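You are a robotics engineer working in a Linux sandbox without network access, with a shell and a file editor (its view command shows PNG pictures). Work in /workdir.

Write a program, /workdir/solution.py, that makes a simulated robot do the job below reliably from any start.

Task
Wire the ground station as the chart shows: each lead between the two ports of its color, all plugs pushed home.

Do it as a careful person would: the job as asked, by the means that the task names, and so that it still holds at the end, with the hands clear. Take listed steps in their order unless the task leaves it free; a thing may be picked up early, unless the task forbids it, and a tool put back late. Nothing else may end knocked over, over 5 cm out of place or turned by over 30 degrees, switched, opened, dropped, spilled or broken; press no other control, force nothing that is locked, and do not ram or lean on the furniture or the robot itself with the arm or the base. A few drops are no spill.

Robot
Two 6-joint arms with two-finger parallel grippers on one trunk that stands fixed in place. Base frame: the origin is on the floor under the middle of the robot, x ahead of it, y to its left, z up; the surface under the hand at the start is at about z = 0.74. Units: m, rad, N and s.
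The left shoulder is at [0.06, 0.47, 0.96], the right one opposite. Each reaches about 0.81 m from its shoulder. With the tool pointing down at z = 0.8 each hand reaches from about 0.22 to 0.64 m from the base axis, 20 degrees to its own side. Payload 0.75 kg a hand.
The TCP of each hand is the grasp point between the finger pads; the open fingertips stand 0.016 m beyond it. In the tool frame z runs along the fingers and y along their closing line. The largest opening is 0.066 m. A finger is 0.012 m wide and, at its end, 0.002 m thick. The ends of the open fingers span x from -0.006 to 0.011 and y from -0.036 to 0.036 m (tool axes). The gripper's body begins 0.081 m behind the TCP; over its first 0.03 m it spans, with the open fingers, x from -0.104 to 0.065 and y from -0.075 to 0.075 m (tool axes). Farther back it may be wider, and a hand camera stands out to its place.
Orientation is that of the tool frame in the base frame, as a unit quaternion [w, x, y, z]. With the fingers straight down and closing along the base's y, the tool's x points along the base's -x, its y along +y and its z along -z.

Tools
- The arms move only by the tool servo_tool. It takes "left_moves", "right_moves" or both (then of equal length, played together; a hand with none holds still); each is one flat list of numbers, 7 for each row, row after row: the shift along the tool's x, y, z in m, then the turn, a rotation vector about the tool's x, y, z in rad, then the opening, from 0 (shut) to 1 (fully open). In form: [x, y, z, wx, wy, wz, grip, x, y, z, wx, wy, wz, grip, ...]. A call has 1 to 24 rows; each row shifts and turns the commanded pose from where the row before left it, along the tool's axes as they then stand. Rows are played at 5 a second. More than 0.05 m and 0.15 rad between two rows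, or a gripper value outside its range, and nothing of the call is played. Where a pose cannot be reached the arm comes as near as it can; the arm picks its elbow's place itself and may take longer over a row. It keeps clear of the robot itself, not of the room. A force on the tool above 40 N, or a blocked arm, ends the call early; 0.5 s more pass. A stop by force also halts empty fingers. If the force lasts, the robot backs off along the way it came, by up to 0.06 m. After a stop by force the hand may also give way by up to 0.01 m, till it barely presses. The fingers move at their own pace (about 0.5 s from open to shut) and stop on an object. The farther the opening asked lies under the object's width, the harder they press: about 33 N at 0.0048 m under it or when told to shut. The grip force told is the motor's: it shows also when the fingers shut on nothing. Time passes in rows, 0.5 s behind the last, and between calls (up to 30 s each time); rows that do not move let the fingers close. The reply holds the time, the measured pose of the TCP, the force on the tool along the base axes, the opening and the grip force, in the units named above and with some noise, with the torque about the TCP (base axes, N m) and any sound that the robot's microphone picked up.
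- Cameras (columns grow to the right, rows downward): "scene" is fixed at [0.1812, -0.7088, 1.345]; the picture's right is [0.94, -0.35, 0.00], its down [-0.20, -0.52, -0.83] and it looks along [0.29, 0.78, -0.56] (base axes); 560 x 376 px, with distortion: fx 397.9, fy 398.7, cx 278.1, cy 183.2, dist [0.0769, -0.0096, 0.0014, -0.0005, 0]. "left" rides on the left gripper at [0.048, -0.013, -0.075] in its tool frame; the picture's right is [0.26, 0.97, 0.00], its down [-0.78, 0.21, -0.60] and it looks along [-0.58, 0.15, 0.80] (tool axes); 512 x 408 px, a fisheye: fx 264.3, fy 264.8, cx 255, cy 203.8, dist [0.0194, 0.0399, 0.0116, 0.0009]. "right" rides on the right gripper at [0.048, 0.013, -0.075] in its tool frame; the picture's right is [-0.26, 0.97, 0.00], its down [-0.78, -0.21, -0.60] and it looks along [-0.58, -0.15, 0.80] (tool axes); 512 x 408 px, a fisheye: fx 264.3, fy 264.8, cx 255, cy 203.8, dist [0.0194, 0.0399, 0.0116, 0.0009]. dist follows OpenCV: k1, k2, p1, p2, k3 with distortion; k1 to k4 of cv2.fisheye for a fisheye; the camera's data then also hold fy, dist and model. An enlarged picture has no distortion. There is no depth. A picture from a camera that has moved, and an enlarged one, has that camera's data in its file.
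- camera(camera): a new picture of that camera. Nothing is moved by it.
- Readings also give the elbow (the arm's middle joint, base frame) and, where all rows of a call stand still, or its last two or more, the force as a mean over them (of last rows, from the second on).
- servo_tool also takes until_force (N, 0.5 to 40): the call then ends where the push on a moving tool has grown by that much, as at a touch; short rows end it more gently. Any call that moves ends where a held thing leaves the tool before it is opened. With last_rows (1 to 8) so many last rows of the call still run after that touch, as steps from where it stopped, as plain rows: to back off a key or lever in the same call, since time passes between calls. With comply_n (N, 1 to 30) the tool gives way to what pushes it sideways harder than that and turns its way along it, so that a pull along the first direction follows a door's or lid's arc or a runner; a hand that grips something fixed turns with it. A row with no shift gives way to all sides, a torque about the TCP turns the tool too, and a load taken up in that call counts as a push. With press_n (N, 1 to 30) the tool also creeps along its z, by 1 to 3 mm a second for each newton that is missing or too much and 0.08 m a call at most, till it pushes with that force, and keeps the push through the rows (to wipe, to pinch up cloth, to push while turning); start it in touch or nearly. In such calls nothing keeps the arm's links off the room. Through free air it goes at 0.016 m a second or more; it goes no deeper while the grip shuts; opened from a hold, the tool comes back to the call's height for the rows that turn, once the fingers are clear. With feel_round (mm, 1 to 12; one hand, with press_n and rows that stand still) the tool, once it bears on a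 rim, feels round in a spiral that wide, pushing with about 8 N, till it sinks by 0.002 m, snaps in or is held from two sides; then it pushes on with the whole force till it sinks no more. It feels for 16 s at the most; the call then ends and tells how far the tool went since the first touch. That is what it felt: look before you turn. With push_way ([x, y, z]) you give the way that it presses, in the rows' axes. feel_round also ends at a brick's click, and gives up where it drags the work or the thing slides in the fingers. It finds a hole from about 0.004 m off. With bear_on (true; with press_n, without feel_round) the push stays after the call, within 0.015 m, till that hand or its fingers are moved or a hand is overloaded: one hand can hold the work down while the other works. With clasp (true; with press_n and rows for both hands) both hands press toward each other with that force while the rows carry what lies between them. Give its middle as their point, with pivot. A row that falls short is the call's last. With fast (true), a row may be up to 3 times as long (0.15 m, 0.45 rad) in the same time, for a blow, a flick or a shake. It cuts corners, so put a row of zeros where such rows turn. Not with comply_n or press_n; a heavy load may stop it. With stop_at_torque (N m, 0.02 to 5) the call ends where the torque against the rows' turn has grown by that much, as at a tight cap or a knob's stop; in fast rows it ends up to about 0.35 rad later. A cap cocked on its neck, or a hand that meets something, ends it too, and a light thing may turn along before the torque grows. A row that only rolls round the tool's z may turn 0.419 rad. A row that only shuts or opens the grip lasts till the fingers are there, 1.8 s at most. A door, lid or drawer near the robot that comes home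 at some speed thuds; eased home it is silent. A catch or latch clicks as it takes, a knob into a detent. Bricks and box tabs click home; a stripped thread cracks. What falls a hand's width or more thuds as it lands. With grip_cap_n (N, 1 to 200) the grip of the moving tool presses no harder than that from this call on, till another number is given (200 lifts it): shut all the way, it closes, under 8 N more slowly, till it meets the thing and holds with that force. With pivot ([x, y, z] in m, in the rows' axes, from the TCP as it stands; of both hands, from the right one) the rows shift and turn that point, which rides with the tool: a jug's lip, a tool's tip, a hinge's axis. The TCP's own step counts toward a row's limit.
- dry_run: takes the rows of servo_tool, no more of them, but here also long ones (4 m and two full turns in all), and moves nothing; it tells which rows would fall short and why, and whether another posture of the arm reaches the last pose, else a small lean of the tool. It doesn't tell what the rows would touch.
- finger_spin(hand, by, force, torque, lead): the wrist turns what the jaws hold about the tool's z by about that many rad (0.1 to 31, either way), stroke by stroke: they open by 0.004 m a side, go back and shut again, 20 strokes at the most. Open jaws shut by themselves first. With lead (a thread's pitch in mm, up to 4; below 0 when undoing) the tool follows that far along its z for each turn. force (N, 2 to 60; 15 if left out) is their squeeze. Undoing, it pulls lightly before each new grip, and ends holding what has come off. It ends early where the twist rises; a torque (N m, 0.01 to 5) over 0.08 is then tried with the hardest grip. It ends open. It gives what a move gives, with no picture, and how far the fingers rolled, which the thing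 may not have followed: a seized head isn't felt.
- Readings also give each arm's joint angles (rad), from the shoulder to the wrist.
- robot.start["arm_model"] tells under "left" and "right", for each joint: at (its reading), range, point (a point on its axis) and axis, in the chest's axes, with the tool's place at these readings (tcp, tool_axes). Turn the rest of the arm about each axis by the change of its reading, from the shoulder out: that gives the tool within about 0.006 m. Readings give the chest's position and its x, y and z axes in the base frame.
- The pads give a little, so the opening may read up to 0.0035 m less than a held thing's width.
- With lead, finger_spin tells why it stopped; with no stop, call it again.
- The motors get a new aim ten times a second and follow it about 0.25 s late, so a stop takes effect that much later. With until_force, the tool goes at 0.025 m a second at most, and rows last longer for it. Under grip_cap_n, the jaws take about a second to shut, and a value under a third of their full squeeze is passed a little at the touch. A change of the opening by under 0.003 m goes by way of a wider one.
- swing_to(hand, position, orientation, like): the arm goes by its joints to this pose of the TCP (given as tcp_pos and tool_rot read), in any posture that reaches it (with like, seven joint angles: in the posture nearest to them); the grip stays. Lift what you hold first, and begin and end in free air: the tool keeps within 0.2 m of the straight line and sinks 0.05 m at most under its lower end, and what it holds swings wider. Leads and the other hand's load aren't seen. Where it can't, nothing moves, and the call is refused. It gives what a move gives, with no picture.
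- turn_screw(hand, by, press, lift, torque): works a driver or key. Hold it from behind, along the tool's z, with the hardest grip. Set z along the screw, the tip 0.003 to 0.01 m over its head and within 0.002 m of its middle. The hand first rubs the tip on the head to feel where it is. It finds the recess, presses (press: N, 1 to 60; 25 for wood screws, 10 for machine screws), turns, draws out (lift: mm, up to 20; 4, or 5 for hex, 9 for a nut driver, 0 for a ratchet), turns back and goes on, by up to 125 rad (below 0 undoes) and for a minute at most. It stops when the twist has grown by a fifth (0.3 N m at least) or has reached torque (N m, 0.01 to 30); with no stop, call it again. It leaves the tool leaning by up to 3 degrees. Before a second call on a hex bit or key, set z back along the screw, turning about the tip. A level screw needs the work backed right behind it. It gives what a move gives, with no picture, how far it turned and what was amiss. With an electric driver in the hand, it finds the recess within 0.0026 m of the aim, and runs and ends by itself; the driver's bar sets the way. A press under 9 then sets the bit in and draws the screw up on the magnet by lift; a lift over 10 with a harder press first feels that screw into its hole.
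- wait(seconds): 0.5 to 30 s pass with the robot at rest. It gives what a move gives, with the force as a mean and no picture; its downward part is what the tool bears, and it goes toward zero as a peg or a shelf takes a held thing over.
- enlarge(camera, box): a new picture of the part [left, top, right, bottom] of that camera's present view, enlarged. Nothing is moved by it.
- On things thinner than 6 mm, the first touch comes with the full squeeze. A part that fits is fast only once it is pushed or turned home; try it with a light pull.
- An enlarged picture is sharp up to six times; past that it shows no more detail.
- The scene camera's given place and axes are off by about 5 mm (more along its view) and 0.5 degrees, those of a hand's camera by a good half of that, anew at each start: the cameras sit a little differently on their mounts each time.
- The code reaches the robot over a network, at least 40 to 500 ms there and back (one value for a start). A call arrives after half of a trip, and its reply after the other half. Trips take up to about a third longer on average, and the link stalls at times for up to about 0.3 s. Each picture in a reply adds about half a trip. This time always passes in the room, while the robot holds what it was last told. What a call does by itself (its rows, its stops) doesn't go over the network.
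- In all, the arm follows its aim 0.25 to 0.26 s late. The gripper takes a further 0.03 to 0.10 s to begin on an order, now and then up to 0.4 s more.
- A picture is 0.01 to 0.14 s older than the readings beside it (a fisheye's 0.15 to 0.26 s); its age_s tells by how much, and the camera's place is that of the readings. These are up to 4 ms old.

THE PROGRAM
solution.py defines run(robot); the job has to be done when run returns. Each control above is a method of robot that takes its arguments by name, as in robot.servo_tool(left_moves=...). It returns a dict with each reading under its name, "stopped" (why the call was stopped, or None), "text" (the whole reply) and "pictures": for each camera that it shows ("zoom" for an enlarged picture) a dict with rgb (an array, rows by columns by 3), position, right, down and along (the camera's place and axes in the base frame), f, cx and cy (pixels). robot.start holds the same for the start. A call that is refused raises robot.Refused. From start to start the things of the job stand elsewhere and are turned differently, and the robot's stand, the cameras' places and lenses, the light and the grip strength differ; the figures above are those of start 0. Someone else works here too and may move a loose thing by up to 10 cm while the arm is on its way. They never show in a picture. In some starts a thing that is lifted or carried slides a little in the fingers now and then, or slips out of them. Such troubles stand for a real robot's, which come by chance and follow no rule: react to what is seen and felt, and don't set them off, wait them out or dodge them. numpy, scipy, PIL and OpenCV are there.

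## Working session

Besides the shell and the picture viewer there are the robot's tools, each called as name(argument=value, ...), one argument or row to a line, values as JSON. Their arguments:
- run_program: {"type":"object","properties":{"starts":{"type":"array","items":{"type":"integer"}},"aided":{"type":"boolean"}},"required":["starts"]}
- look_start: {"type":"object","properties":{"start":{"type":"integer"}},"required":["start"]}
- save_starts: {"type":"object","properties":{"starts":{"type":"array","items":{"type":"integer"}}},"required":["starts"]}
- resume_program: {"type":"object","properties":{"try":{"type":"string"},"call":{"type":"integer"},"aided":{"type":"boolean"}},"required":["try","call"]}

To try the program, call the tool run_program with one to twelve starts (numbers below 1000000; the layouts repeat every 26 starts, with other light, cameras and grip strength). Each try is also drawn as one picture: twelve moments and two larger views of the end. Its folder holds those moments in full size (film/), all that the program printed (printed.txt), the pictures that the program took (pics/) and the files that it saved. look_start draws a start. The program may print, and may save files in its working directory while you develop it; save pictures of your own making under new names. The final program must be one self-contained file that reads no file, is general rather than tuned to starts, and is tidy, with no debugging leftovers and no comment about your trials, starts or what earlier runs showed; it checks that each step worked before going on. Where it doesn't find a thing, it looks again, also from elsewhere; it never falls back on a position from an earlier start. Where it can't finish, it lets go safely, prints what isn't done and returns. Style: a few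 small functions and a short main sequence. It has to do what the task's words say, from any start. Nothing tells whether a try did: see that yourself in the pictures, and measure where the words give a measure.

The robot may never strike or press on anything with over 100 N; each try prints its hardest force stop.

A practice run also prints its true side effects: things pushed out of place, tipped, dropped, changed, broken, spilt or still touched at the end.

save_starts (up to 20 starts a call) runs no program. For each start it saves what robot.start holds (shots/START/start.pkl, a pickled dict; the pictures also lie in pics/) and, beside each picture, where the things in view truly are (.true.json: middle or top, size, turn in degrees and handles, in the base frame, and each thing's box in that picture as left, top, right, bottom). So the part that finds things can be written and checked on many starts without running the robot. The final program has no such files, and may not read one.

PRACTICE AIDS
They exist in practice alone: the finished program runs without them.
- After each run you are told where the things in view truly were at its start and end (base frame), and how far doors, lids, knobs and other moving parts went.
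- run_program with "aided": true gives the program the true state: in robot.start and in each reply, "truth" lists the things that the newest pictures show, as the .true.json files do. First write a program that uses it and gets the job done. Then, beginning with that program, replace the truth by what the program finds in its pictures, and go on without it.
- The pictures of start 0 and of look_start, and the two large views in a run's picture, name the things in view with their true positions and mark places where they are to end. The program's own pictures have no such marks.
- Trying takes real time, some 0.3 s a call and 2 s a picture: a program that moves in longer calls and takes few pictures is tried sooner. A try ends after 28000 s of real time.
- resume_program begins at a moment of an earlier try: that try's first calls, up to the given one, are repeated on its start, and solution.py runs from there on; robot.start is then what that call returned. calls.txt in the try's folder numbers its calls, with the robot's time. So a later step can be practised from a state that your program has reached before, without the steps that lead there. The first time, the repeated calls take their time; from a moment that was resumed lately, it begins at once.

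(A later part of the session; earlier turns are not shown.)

View /workdir/v/g.png

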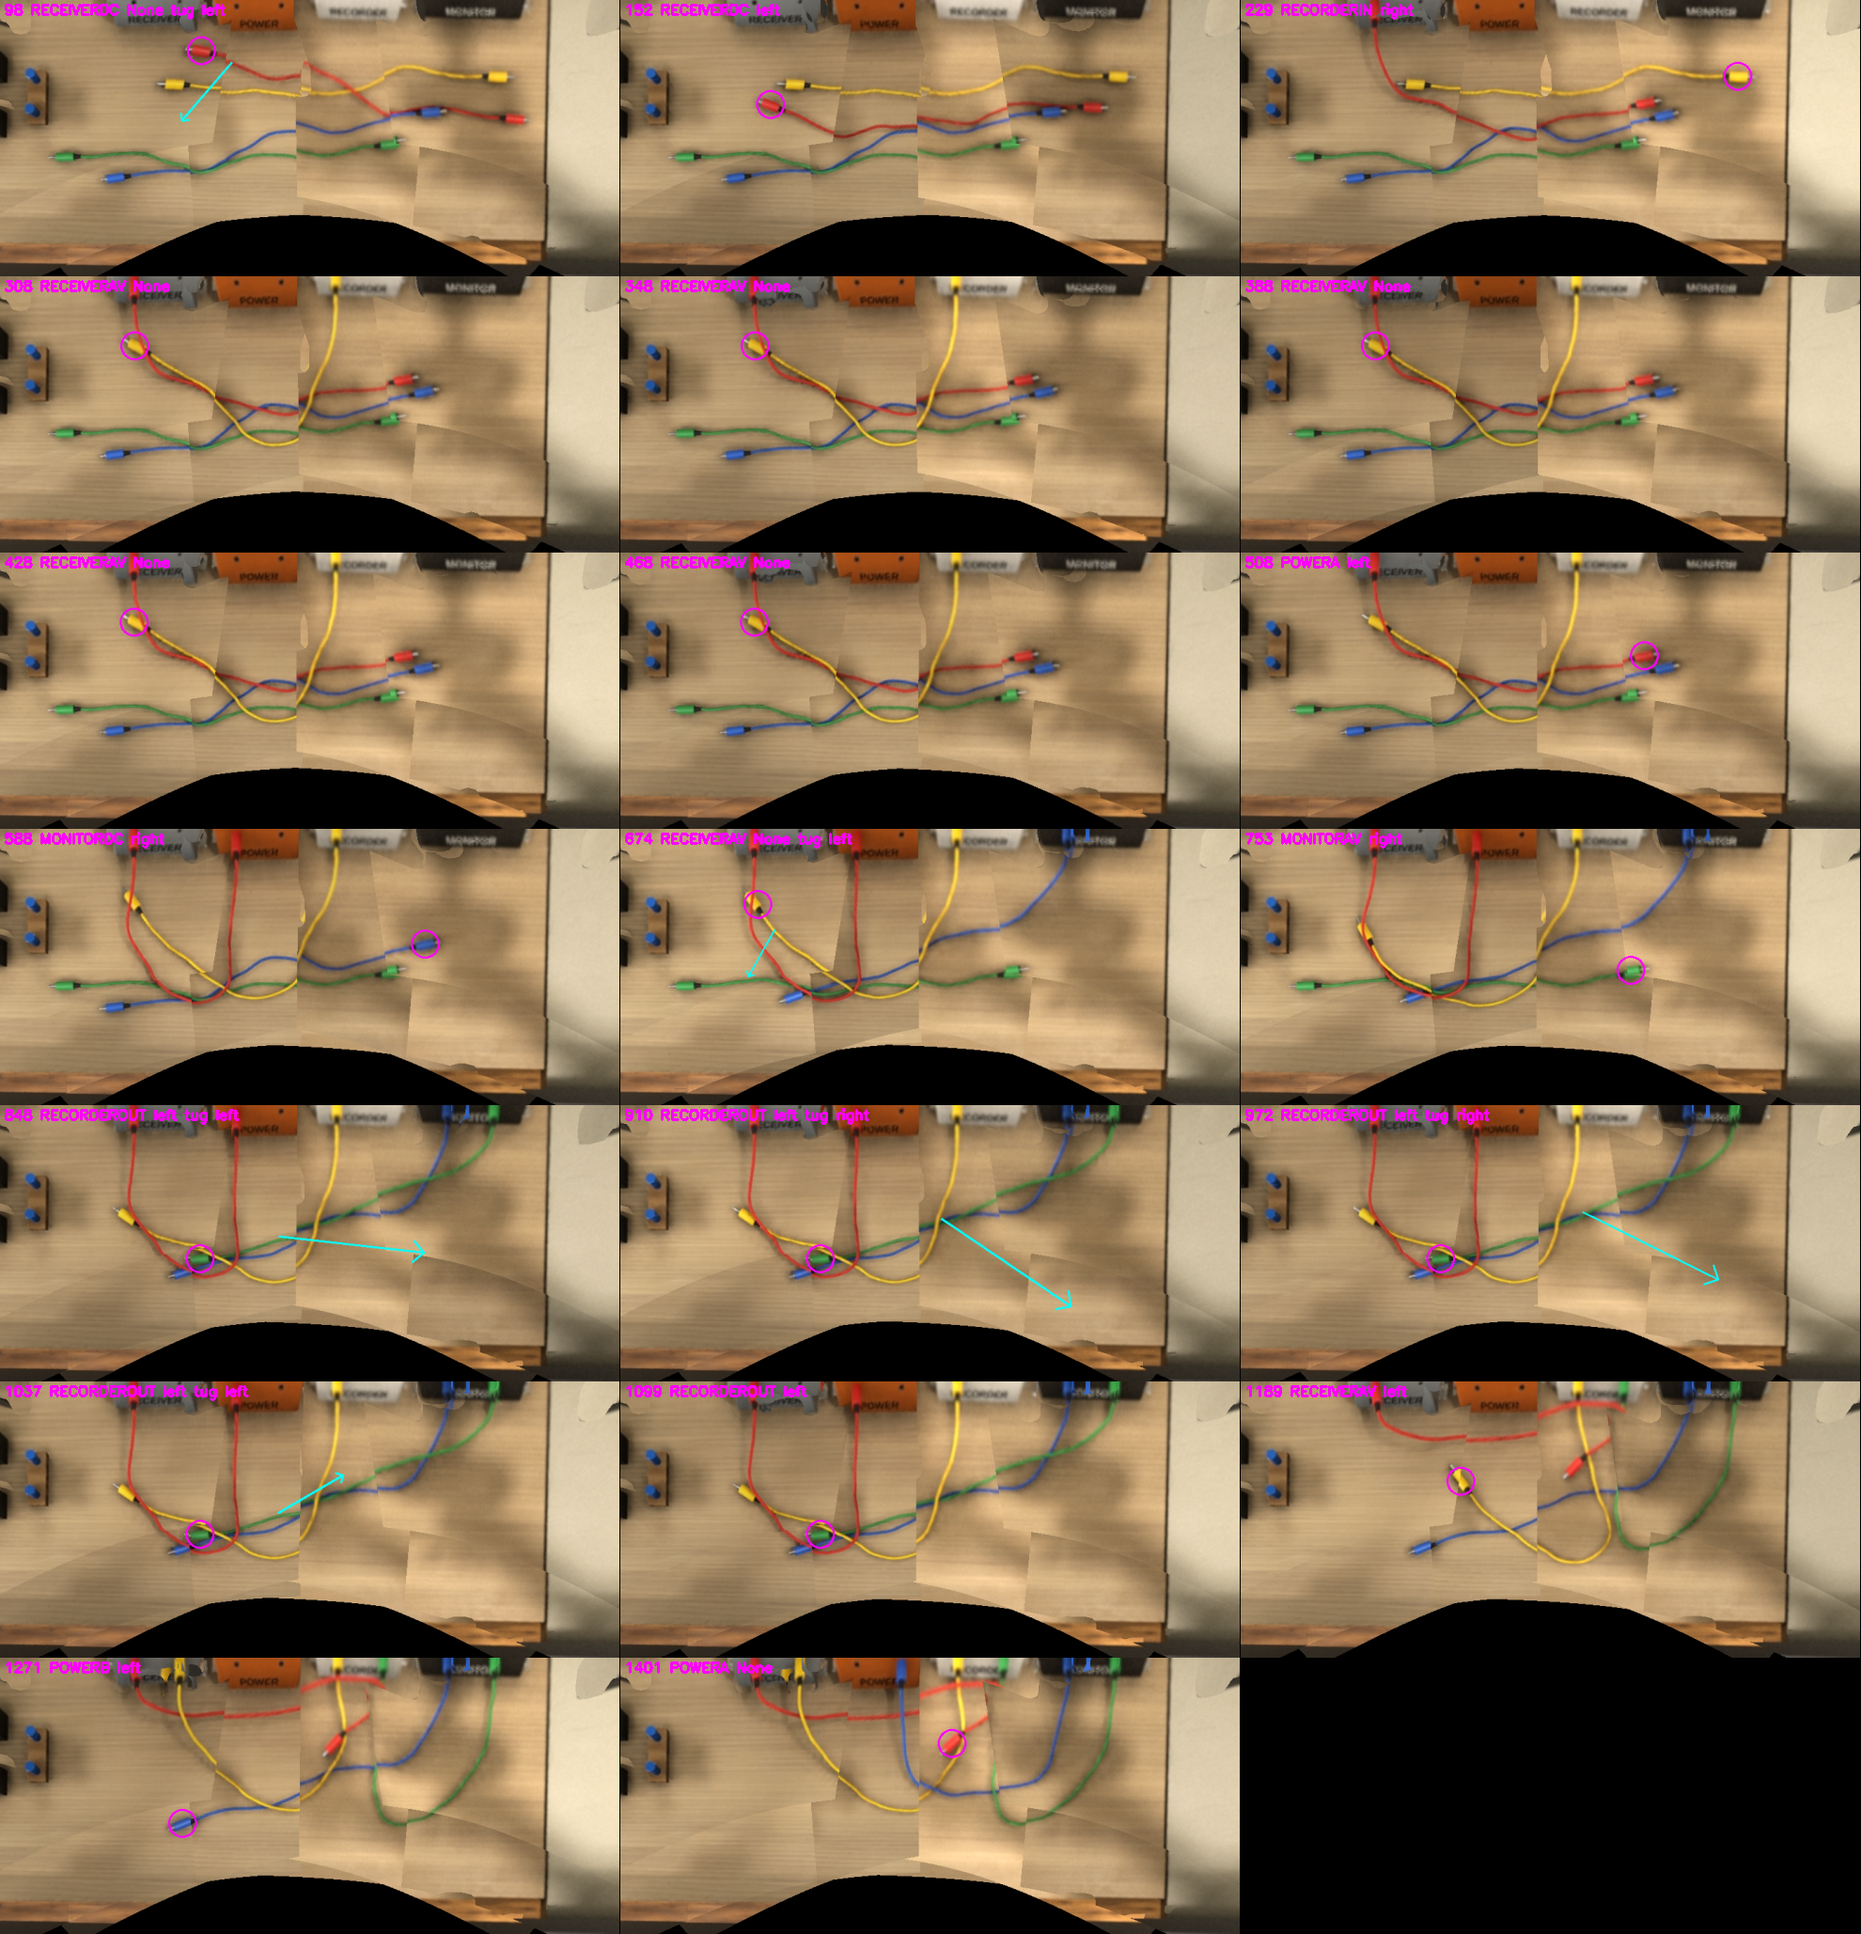

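```bash
cd /workdir && wc -l src/*.py && cat src/a_head.py src/b_view.py src/c_face.py
```

```text
   87 src/a_head.py
   32 src/b_view.py
   90 src/c_face.py
  157 src/d_leads.py
  146 src/e_arm.py
  495 src/f_work.py
   56 src/z_hook.py
 1063 total
"""Wires the ground station: finds the boxes by their lettering, then plugs in the leads, one plug at a time."""
from dataclasses import dataclass, field
from itertools import islice, product

import cv2
import numpy as np
from scipy.optimize import least_squares
from scipy.spatial.transform import Rotation

# The chart: for each box, its ports from left to right with the colour of their lead.
CHART = {
    "RECEIVER": (("DC", "red"), ("AV", "yellow")),
    "POWER": (("A", "red"), ("B", "blue")),
    "RECORDER": (("IN", "yellow"), ("OUT", "green")),
    "MONITOR": (("DC", "blue"), ("AV", "green")),
}

# Sizes of the things, in m.
DESK = 0.74
LOW_BOX, TALL_BOX, SMALL_THING = 0.1, 0.17, 0.06  # heights that the hand keeps over them
PORT_HEIGHT, PORT_SPACING, LABEL_RISE, NAME_DROP = 0.04, 0.06, 0.0207, 0.0263
WORD_SIZE = {
    "DC": (0.0248, 0.0127), "AV": (0.0233, 0.0127), "A": (0.0122, 0.0127), "B": (0.0114, 0.0127),
    "IN": (0.0165, 0.0127), "OUT": (0.031, 0.011), "RECEIVER": (0.076, 0.0108), "POWER": (0.056, 0.0108),
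    "RECORDER": (0.081, 0.0103), "MONITOR": (0.0715, 0.0108),
}
BODY_RADIUS, BODY_LENGTH, BEVEL, BOOT_RADIUS, CABLE_LENGTH = 0.0065, 0.026, 0.0004, 0.00375, 0.45
PIN_LENGTH = {"red": 0.01, "blue": 0.01, "yellow": 0.014, "green": 0.014}
HOLE_RADIUS = {"red": 0.00325, "blue": 0.00325, "yellow": 0.00225, "green": 0.00225}

# The leads' colours (hue and its spread in degrees, least saturation), once the desk is balanced to WOOD.
TINT = {"red": (358, 16, 0.5), "yellow": (54, 15, 0.58), "green": (128, 42, 0.3), "blue": (222, 28, 0.35)}
WOOD = np.array([1.2, 1.0, 0.73])
# The mix of the logarithms of red, green and blue that sets each colour off from the desk and the boxes.
CHROMA = {"red": (1, -1.7, 0.7), "yellow": (-0.4, 1.2, -0.8), "green": (-0.7, 1, -0.3), "blue": (-0.4, -0.4, 0.8)}

# The hand holds a plug with its fingers pitched forward. In tool axes: where the plug points, what is up for it,
# where its body's middle lies, and the hand's outermost corners.
PITCH = 30.0
FORWARD = np.array([-np.cos(np.radians(PITCH)), 0, np.sin(np.radians(PITCH))])
UP = np.array([-FORWARD[2], 0, FORWARD[0]])
HELD = 0.007 * FORWARD - 0.0115 * UP
CORNERS = np.array([(x, side * y, z) for side in (1, -1) for x, y, z in (
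    (-0.006, 0.015, 0.016), (0, 0.05, -0.04), (-0.025, 0.075, -0.081), (0.025, 0.075, -0.081),
    (-0.104, 0.03, -0.1), (0.065, 0.03, -0.07))])
# How far ahead of the base each corner has to stay for the robot's own body; the highest may come nearest.
LEAST_AHEAD = np.where(CORNERS[:, 0] < -0.1, 0.153, 0.182)
FINGERTIP = np.array([0.0085, 0.033, 0.016])
WIDE, NARROW = 0.066, 0.026
CARRY_HEIGHT = DESK + 0.08
JOINT_STIFFNESS = np.array([150, 250, 400, 26, 40, 10])  # N m per rad

# When a look finds nothing, the next is taken from this much farther forward, outward and up.
LOOK_SHIFTS = np.array([(0, 0, 0), (0.02, -0.06, 0), (-0.03, 0.07, 0.02)])
MOST_ROUNDS = 36

X, Y, Z = np.eye(3)


class Trouble(Exception):
    """A step did not work."""


def turn(vector):
    return Rotation.from_rotvec(vector).as_matrix()


def turn_between(start, end):
    return Rotation.from_matrix(end @ start.T).as_rotvec()


def unit(vector):
    return vector / np.linalg.norm(vector)


def distance(a, b):
    return np.linalg.norm(a - b, axis=-1)


def attitude(heading, roll, pitch=PITCH):
    """The tool's axes for a heading from +x, a roll about that heading and a forward pitch, in degrees."""
    return Rotation.from_euler("ZXY", [heading, roll, -pitch], degrees=True).as_matrix() @ np.diag([-1.0, 1, -1])


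def angles_of(rot):
    return Rotation.from_matrix(rot @ np.diag([-1.0, 1, -1])).as_euler("ZXY", degrees=True) * (1, 1, -1)


# ---------------------------------------------------------------- pictures

class View:
    """A picture from a hand camera, with the camera's place as the arm reads it."""

    def __init__(self, picture, balance=1.0, shift=0.0):
        self.rgb = np.float32(picture["rgb"] * balance / 255)
        self.place = np.array(picture["position"], float) + shift
        self.axes = np.array([picture[name] for name in ("right", "down", "along")], float)
        self.focal = np.array([picture["f"], picture.get("fy", picture["f"])])
        self.centre = np.array([picture["cx"], picture["cy"]])
        self.fisheye = picture["dist"] if picture.get("model") == "fisheye" else None

    def pixels(self, points):
        """Where points of the base frame show in the picture."""
        local = (points - self.place) @ self.axes.T
        across, depth = local[..., :2], local[..., 2:]
        if self.fisheye is None:
            return across / np.maximum(depth, 1e-4) * self.focal + self.centre
        radius = np.linalg.norm(across, axis=-1, keepdims=True) + 1e-12
        angle = np.arctan2(radius, depth)
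        bent = angle * np.polyval([*self.fisheye[::-1], 1], angle ** 2)
        return across / radius * bent * self.focal + self.centre

    def flatten(self, middle, right, down, half_size, step):
        """The picture laid on a plane, and the point that each of its cells stands for."""
        columns, rows = (np.arange(-round(half / step), round(half / step) + 1) * step for half in half_size)
        points = middle + columns[None, :, None] * right + rows[:, None, None] * down
        where = self.pixels(points).astype(np.float32)
        return cv2.remap(self.rgb, where, None, cv2.INTER_LINEAR, borderMode=cv2.BORDER_REPLICATE), points


# ---------------------------------------------------------------- the boxes

def face_marks(box):
    """The marks on a box's front as (word or hole radius, offset to the right, offset down)."""
    marks = [(box, 0.0, NAME_DROP)]
    for (label, colour), right in zip(CHART[box], (-PORT_SPACING / 2, PORT_SPACING / 2)):
        marks += [(label, right, -LABEL_RISE), (HOLE_RADIUS[colour], right, 0.0)]
    return marks


def mark_pattern(box, mark, step):
    """How bright a mark is against the face around it, on a grid of the given step."""
    fine = 0.0001
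    if isinstance(mark, str):
        ink = cv2.putText(np.zeros((200, 1000), np.uint8), mark, (30, 150), cv2.FONT_HERSHEY_SIMPLEX, 5, 1, 22)
        left, top, width, height = cv2.boundingRect(ink)
        size = np.rint(np.divide(WORD_SIZE[mark], fine)).astype(int)
        pattern = cv2.resize(ink[top:top + height, left:left + width].astype(np.float32), size)
        pattern *= 1 if box == "MONITOR" else -1
    else:
        cells = np.arange(-round(mark / fine) - 6, round(mark / fine) + 7) * fine
        radius = np.hypot(*np.meshgrid(cells, cells))
        rim, hole = (radius > mark) & (radius < mark + 0.0006), radius <= mark
        pattern = np.float32(rim if box == "MONITOR" else 0.3 * rim - hole)
    pattern = cv2.GaussianBlur(np.pad(pattern, 20), (0, 0), 0.4 * step / fine)
    size = np.array(pattern.shape[::-1])
    cells = 2 * (size * fine / step // 2).astype(int) + 1
    shift = (cells - 1) / 2 - (size - 1) / 2 * fine / step
    return cv2.warpAffine(pattern, np.c_[np.eye(2) * fine / step, shift], cells)


def face_pattern(box, step):
    pattern = np.zeros((2 * round(0.036 / step) + 1, 2 * round(0.049 / step) + 1), np.float32)
    for mark, right, down in face_marks(box):
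        part = mark_pattern(box, mark, step)
        shift = (np.subtract(pattern.shape, part.shape) / 2)[::-1] + np.divide((right, down), step)
        pattern += cv2.warpAffine(part, np.c_[np.eye(2), shift], pattern.shape[::-1])
    return pattern


def relief(brightness, fine, coarse):
    """The details of a picture between two sizes, in cells."""
    return cv2.GaussianBlur(brightness, (0, 0), fine) - cv2.GaussianBlur(brightness, (0, 0), coarse)


def best_match(brightness, points, pattern):
    """The score and the middle point of the place that looks most like the pattern."""
    scores = cv2.matchTemplate(brightness, pattern, cv2.TM_CCOEFF_NORMED)
    _, score, _, (column, row) = cv2.minMaxLoc(scores)
    return score, points[row + len(pattern) // 2, column + pattern.shape[1] // 2]


def spot_faces(view, nearest=0.14):
    """For each box, the score and the rough middle of the best match of its front in the view."""
    step, found = 0.001, {box: (0.0, None) for box in CHART}
    patterns = {box: relief(face_pattern(box, step), 1, 4) for box in CHART}
    for ahead in np.geomspace(nearest, 2.7 * nearest, 26):
        for lean in (-0.07, 0, 0.07):
            middle = np.array([view.place[0] + ahead, view.place[1], DESK + PORT_HEIGHT])
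            flat, points = view.flatten(middle, turn(lean * X) @ -Y, turn(lean * X) @ -Z, (0.14, 0.07), step)
            details = relief(flat.max(2), 1, 4)
            for box, pattern in patterns.items():
                found[box] = max(found[box], best_match(details, points, pattern), key=lambda match: match[0])
    return found


def find_mark(view, box, mark, expected, skew, reach):
    """The score and the place of one mark, sought on the face within reach of where it is expected."""
    step = 0.0002
    pattern = mark_pattern(box, mark, step)
    flat, points = view.flatten(expected, skew @ -Y, skew @ -Z, np.array(pattern.shape[::-1]) * step / 2 + reach, step)
    return best_match(cv2.GaussianBlur(flat.max(2), (0, 0), 1), points, pattern)


def fit_face(view, box, middle):
    """A score, and the middle and the skew of a box's front as this view has them. A finger may hide one mark."""
    marks = face_marks(box)
    offsets = np.array([(0, -right, -down) for _, right, down in marks])
    pose = np.r_[middle, 0, 0, 0]

    def places(pose):
        return pose[:3] + offsets @ turn(pose[3:]).T

    for reach in (0.007, 0.004, 0.002):
        scores, seen = zip(*(find_mark(view, box, mark, place, turn(pose[3:]), reach)
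                             for (mark, _, _), place in zip(marks, places(pose))))
        seen = view.pixels(np.array(seen))
        pose = least_squares(lambda p: np.r_[(view.pixels(places(p)) - seen).ravel(), 5 * p[3:]], pose, loss="soft_l1").x
    return sorted(scores)[1], pose[:3], turn(pose[3:])
```

```bash
cd /workdir && cat src/d_leads.py src/e_arm.py
```

```text
# ---------------------------------------------------------------- the leads

@dataclass
class Spot:
    """A place to take hold of a lead: a plug's body, with the way that it points, or a bit of cable."""
    colour: str
    centre: np.ndarray
    axis: np.ndarray
    seen_in: object = None


def colour_mask(rgb, colour):
    hue, saturation, value = cv2.split(cv2.cvtColor(rgb, cv2.COLOR_RGB2HSV))
    middle, spread, least = TINT[colour]
    return np.uint8((np.abs((hue - middle + 180) % 360 - 180) < spread) & (saturation > least) & (value > 0.12))


def white_balance(view):
    """The gains that give the desk, which fills the near side of the view, the colour WOOD."""
    near = view.rgb[:len(view.rgb) // 3].reshape(-1, 3)
    wood = near[(near[:, 0] > 0.3) & (near[:, 0] < 0.98) & (near[:, 0] > 1.2 * near[:, 2])]
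    return WOOD / np.median(wood / wood[:, 1:2], axis=0) if len(wood) > 500 else 1.0


def disc(diameter):
    return cv2.getStructuringElement(cv2.MORPH_ELLIPSE, (diameter, diameter))


def long_axis(points):
    return np.linalg.svd(points - points.mean(0), full_matrices=False)[2][0]


class DeskMap:
    """What a view shows of the leads that lie on a patch of the desk."""
    STEP = 0.001

    def __init__(self, view, middle, half_size):
        self.view = view
        rgb, self.points = view.flatten(np.r_[middle[:2], DESK + BODY_RADIUS], X, Y, half_size, self.STEP)
        where = view.pixels(self.points)
        inside = ((where > 0) & (where < np.array(view.rgb.shape[1::-1]) - 1)).all(2)
        inside[[0, -1]] = inside[:, [0, -1]] = False
        self.masks = {colour: colour_mask(rgb, colour) & inside for colour in TINT}
        self.others = {colour: sum(self.masks.values()) - mask for colour, mask in self.masks.items()}
        self.brightness = rgb.max(2)

    def around(self, layer, spot, along, across):
        """The cells of a layer within a rectangle that is given in a spot's own axes."""
        u, v = np.meshgrid(np.arange(*along, self.STEP), np.arange(*across, self.STEP))
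        places = spot.centre + u[..., None] * spot.axis + v[..., None] * np.cross(Z, spot.axis)
        cells = np.float32((places - self.points[0, 0])[..., :2] / self.STEP)
        return cv2.remap(np.float32(layer), cells, None, cv2.INTER_LINEAR, borderMode=cv2.BORDER_REPLICATE)

    def crowded(self, spot, half_length=0.014, half_width=0.018):
        """Whether another lead lies where the fingers would come down."""
        return self.around(self.others[spot.colour], spot, (-half_length, half_length), (-half_width, half_width)).sum() > 30

    def rear_score(self, spot):
        """How clearly a dark boot, with the cable behind it, follows on the rear of a body."""
        body = np.median(self.around(self.brightness, spot, (-0.008, 0.008), (-0.004, 0.004)))
        boot = np.percentile(self.around(self.brightness, spot, (-0.026, -0.014), (-0.005, 0.005)), 15)
        cable = self.around(self.masks[spot.colour], spot, (-0.045, -0.028), (-0.016, 0.016)).max(0).mean()
        return (1 - boot / body) * min(1, 0.25 + 2 * cable)

    def is_plug(self, spot):
        """Whether a spot has a boot and a thinner cable behind it, and no cable running on ahead."""
        cable, body, ahead = (np.median(self.around(self.masks[spot.colour], spot, along, (-0.012, 0.012)).sum(0))
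                              for along in ((-0.044, -0.028), (-0.008, 0.008), (0.02, 0.04)))
        return self.rear_score(spot) > 0.42 and body > 1.3 * cable and ahead < 2

    def thick(self, colour):
        """The parts of one colour that are wider than a cable, also where a highlight or another cable runs across them."""
        return cv2.morphologyEx(cv2.morphologyEx(self.masks[colour], cv2.MORPH_CLOSE, disc(9)), cv2.MORPH_OPEN, disc(9))

    def crossings(self, colour, other):
        return self.points[cv2.dilate(self.masks[colour], disc(13)) & self.masks[other] > 0]

    def plugs(self, colour):
        count, labels = cv2.connectedComponents(self.thick(colour))
        blobs = [self.points[labels == label] for label in range(1, count)]
        plugs = [max((Spot(colour, blob.mean(0), way * long_axis(blob), self) for way in (1, -1)), key=self.rear_score)
                 for blob in blobs if 170 < len(blob) < 900]
        return [plug for plug in plugs if self.is_plug(plug)]

    def cable(self, colour, near):
        """Bits of a lead's cable, those nearest to a point first."""
        points = self.points[self.masks[colour] > cv2.dilate(self.thick(colour), disc(25))]
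        for point in points[np.argsort(distance(points, near))][::20]:
            bit = points[distance(points, point) < 0.012]
            if len(bit) > 40 and distance(bit.mean(0), point) < 0.004:
                yield Spot(colour, bit.mean(0), long_axis(bit), self)


def body_edges(plug, eye):
    """Points on the edges of a plug's colour as seen from the eye, and at each the way out of that colour."""
    side = unit(np.cross(plug.axis, eye - plug.centre))
    angles, half = np.linspace(0, np.pi, 15)[:, None], plug.axis * (BODY_LENGTH / 2 - BEVEL)
    arc = np.cos(angles) * side + np.sin(angles) * np.cross(side, plug.axis)
    flank, sides = np.linspace(-0.8, 0.8, 6)[:, None] * half, np.tile(side, (6, 1))
    ways = np.r_[arc, -arc, sides, -sides]
    body = np.r_[np.tile(half, (15, 1)), np.tile(-half, (15, 1)), flank, flank] + 0.99 * BODY_RADIUS * ways
    boot = BOOT_RADIUS * arc[1:-1] - plug.axis * BODY_LENGTH / 2
    return plug.centre + np.r_[body, boot], np.r_[ways, -arc[1:-1]]


def fit_edges(view, guess):
    """Moves a guessed plug onto the edges in the picture. Returns the share of its outline that fits, and the plug."""
    millimetre = view.focal[0] * 0.001 / distance(guess.centre, view.place)
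    tint = np.log(view.rgb + 0.04) @ np.float32(CHROMA[guess.colour])
    side = unit(np.cross(Z, guess.axis))

    def changed(change):
        twist = turn(change[3] * side + change[4] * np.cross(guess.axis, side))
        return Spot(guess.colour, guess.centre + change[:3], twist @ guess.axis)

    def contrast(points, ways, width):
        smooth = cv2.GaussianBlur(tint, (0, 0), 600 * width * millimetre)
        inner, outer = (cv2.remap(smooth, np.float32(view.pixels(points + sign * width * ways)), None, cv2.INTER_LINEAR)
                        for sign in (-1, 1))
        return inner - outer

    points, ways = body_edges(guess, view.place)
    steps = np.arange(-0.014, 0.0141, 0.001)
    shifts = np.array([a * view.axes[0] + b * view.axes[1] for a in steps for b in steps])
    scores = np.clip(contrast(points + shifts[:, None], ways, 0.001), -0.2, 0.5).sum(1)
    change = np.r_[shifts[scores.argmax()], 0, 0]
    for reach in (0.003, 0.002, 0.0012, 0.0006):
        points, ways = body_edges(changed(change), view.place)
        tried = points + np.linspace(-reach, reach, 41)[:, None, None] * ways
        strength = contrast(tried, ways, max(reach / 6, 0.0002))
        edges, weights = view.pixels(tried[strength.argmax(0), range(len(points))]), np.clip(strength.max(0) / 0.25, 0, 1)
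        outward = view.pixels(points + 0.001 * ways) - view.pixels(points)
        outward /= np.linalg.norm(outward, axis=1, keepdims=True) * millimetre

        def gaps(change):
            return ((view.pixels(body_edges(changed(change), view.place)[0]) - edges) * outward).sum(1)

        change += least_squares(lambda step: np.r_[weights * gaps(change + step), (change + step) * (30, 30, 30, 1, 1)],
                                np.zeros(5), loss="cauchy", f_scale=250 * reach, x_scale=(0.01, 0.01, 0.01, 0.5, 0.5)).x
    QUALITY[:] = [np.mean((weights > 0.5) & (np.abs(gaps(change)) < 0.35)), edges, weights]
    return np.mean((weights > 0.5) & (np.abs(gaps(change)) < 0.35)), changed(change)


def fit_body(view, guess):
    """The plug that fits the picture best near a guess; None if there is none."""
    best = 0.5, None
    for nearer, slope in ((0, 0), (0.15, 0), (0.1, 0.25), (-0.12, 0), (0, -0.2)):
        start = Spot(guess.colour, guess.centre + nearer * (view.place - guess.centre), unit(guess.axis + slope * Z))
        best = max(best, fit_edges(view, start), key=lambda fit: fit[0])
        if best[0] > 0.7:
            break
    QUALITY[0] = best[0]
    return best[1]


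QUALITY = []

# ---------------------------------------------------------------- the arms

def find_fingertip(view, pos, rot, side, near):
    """The score and the apparent place of an open finger's rear corner. The finger near the camera looks steeper."""
    inner, outer = (0.32, 0.35) if near else (0.65, 0.235)
    outward, back = np.meshgrid(*[np.arange(-70, 71) * 0.0002] * 2)
    finger = (outward > np.maximum(0, inner * (-back - 0.01))) & (back < -outer * outward)
    flat, points = view.flatten(pos + rot @ (FINGERTIP * (1, side, 1)), side * rot[:, 1], rot[:, 0], (0.025, 0.025), 0.0002)
    return best_match(relief(np.log(flat.max(2) + 0.05), 2, 8), points, relief(np.float32(~finger), 3, 8))


class Arm:
    """One arm. Its joints stick, so it keeps track of its command and of how far each joint trails it."""

    def __init__(self, robot, side):
        self.robot, self.side, self.sign = robot, side, 1 if side == "left" else -1
        self.model = robot.start["arm_model"][side]
        self.shoulder = np.add(robot.start["chest position"], self.model["point"][1])
        self.read(robot.start)
        self.aim, self.opening = (self.pos, self.rot), WIDE
        self.trail = np.outer((-1, 1), (0.005, 0.011, 0.006, 0.006, 0.006, 0.005))
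        self.lens = View(robot.start["pictures"][side])
        self.mount = self.rot.T @ (self.lens.place - self.pos), self.lens.axes @ self.rot
        self.balance, self.mount_error = white_balance(self.lens), np.zeros(3)

    def read(self, reply):
        self.pos = np.array(reply[self.side + "_tcp_pos"])
        self.rot = Rotation.from_quat(np.roll(reply[self.side + "_tool_rot"], -1)).as_matrix()
        self.joints = np.array(reply[self.side + "_joint angles"])
        self.width = reply[self.side + "_width"]
        self.heard = reply["text"]

    def reaches(self, pos, rot):
        """Whether the pose lies clear of the body, and well within the arm's length and the wrist's range."""
        wrist = pos - 0.2 * rot[:, 2] - self.shoulder
        length = np.linalg.norm(wrist)
        if not 0.2 < length < 0.58 or any(pos[0] + CORNERS @ rot[0] < LEAST_AHEAD):
            return False
        dip = np.arccos(length / 0.606) - np.arcsin(wrist[2] / length)
        forearm = Rotation.from_euler("ZY", [np.arctan2(wrist[1], wrist[0]), dip + np.pi / 2]).as_matrix()
        swivel, bend, spin = np.abs(Rotation.from_matrix(forearm.T @ rot).as_euler("ZYZ"))
        return swivel < 1.8 and 0.27 < bend < 2.1 and spin < 2.95

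    def jacobian(self):
        rot, shift, joints = np.eye(3), np.zeros(3), []
        for angle, at, axis, point in zip(self.joints, *(self.model[name] for name in ("at", "axis", "point"))):
            if any(axis):
                axis, point = rot @ axis, rot @ point + shift
                joints.append((axis, point))
                step = turn(axis * (angle - at))
                rot, shift = step @ rot, step @ (shift - point) + point
        tcp = rot @ self.model["tcp"] + shift
        return np.array([[*np.cross(axis, tcp - point), *axis] for axis, point in joints]).T

    def joint_gap(self, pos, rot):
        """How far each joint has to go to bring the tool to a nearby pose."""
        return np.linalg.lstsq(self.jacobian(), np.r_[pos - self.pos, turn_between(self.rot, rot)], rcond=0.01)[0]

    def call(self, tool, **arguments):
        try:
            return getattr(self.robot, tool)(**arguments)
        except self.robot.Refused as refusal:
            raise Trouble(f"the robot refused {tool}: {refusal}")

    def play(self, poses):
        for first in range(0, len(poses), 24):
            part, rows = poses[first:first + 24], []
            for (last_pos, last_rot), (pos, rot) in zip([self.aim] + part, part):
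                rows += [*last_rot.T @ (pos - last_pos), *last_rot.T @ turn_between(last_rot, rot), self.opening / WIDE]
            reply = self.call("servo_tool", **{self.side + "_moves": [float(number) for number in rows]})
            self.read(reply)
            self.aim = part[-1]
            if reply["stopped"] or "out of reach" in reply["text"]:
                self.aim = self.pos, self.rot
                raise Trouble(f"the {self.side} arm did not get through: {reply['stopped'] or 'out of reach'}")

    def path(self, pos, rot, step):
        """Poses along a straight line. In a wide turn the fingers point farther down, which keeps the wrist bent."""
        start, first, last = self.aim[0], angles_of(self.aim[1]), angles_of(rot)
        dip = np.array([0, 0, min(first[2], last[2], abs(last[0] - first[0]) / 5)])
        count = int(max(distance(pos, start) / step, (np.abs(last - first) + 2 * dip).sum() / 7)) + 1
        return [(start + (pos - start) * part, attitude(*first + (last - first) * part - dip * np.sin(np.pi * part)))
                for part in np.arange(1, count + 1) / count]

    def move(self, pos, rot=None, step=0.035):
        self.play(self.path(np.array(pos), self.aim[1] if rot is None else rot, step))

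    def grip(self, opening):
        self.opening = opening
        self.play([self.aim])

    def nudge(self, pos, rot, learn=True, push=0.0):
        """Goes to a nearby pose, commanding each joint as far beyond it as it will trail and yield to a forward push."""
        gap, joints, jacobian = self.joint_gap(pos, rot), np.arange(6), self.jacobian()
        way, moving = np.int8(gap > 0), np.abs(gap) > (0.0004, 0.0004, 0.0005, 0.002, 0.0015, 0.004)
        trail = np.where(moving, self.trail[way, joints], self.trail.mean(0))
        beyond = jacobian @ (trail + push * jacobian[0] / JOINT_STIFFNESS)
        self.move(pos + beyond[:3], turn(beyond[3:]) @ rot, step=0.008)
        if learn:
            surprise = (self.joint_gap(*self.aim) - trail) * moving
            self.trail += 0.4 * surprise
            self.trail[way, joints] += 0.4 * surprise

    def settle(self, pos, rot, within):
        for _ in range(5):
            self.nudge(pos, rot)
            if distance(self.pos, pos) < within:
                break
            if np.linalg.norm(turn_between(self.rot, rot)) < 0.015:
                rot = self.rot

    def look(self, point=None, half_width=None):
        """A picture with the hand at rest: the whole view, or a part around a point, enlarged."""
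        self.play([self.aim])
        if point is None:
            picture = self.call("camera", camera=self.side)["pictures"][self.side]
        else:
            self.lens.place, self.lens.axes = self.pos + self.rot @ (self.mount[0] + self.mount_error), self.mount[1] @ self.rot.T
            middle = np.clip(self.lens.pixels(point), half_width, np.array(self.lens.rgb.shape[1::-1]) - half_width)
            box = [int(edge) for edge in (*middle - half_width, *middle + half_width)]
            picture = self.call("enlarge", camera=self.side, box=box)["pictures"]["zoom"]
        return View(picture, self.balance, self.rot @ self.mount_error)

    def calibrate(self):
        """Finds how far the camera sits off its mount, from where the open fingertips show in its picture."""
        for x, y in ((0.29, 0.2), (0.27, 0.1), (0.33, 0.28)):
            self.move((x, y * self.sign, DESK + 0.2), attitude(0, 0, 0))
            view = self.look()
            scores, tips = zip(*(find_fingertip(view, self.pos, self.rot, side, side != self.sign) for side in (1, -1)))
            NOTE('tips', scores=np.array(scores) * 100)
            if min(scores) > 0.55:
                towards = self.rot.T @ (np.mean(tips, axis=0) - view.place) * WIDE / distance(*tips)
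                self.mount_error = FINGERTIP * (1, 0, 1) - towards - self.rot.T @ (view.place - self.pos)
                NOTE('mount', error=self.mount_error * 1000)
                return

    def park(self):
        self.move(self.aim[0] + 0.02 * Z + max(0, DESK + 0.1 - self.aim[0][2]) * Z)
        self.move(np.array([np.clip(self.aim[0][0], 0.29, 0.36), self.aim[0][1], DESK + 0.18]))
        self.opening = WIDE
        self.move(np.array([0.29, 0.3 * self.sign, DESK + 0.23]), attitude(0, 0, 0))
        if distance(self.pos, self.aim[0]) > 0.025:
            NOTE('resync', off=(self.pos - self.aim[0]) * 1000)
            self.aim = self.pos, self.rot
```

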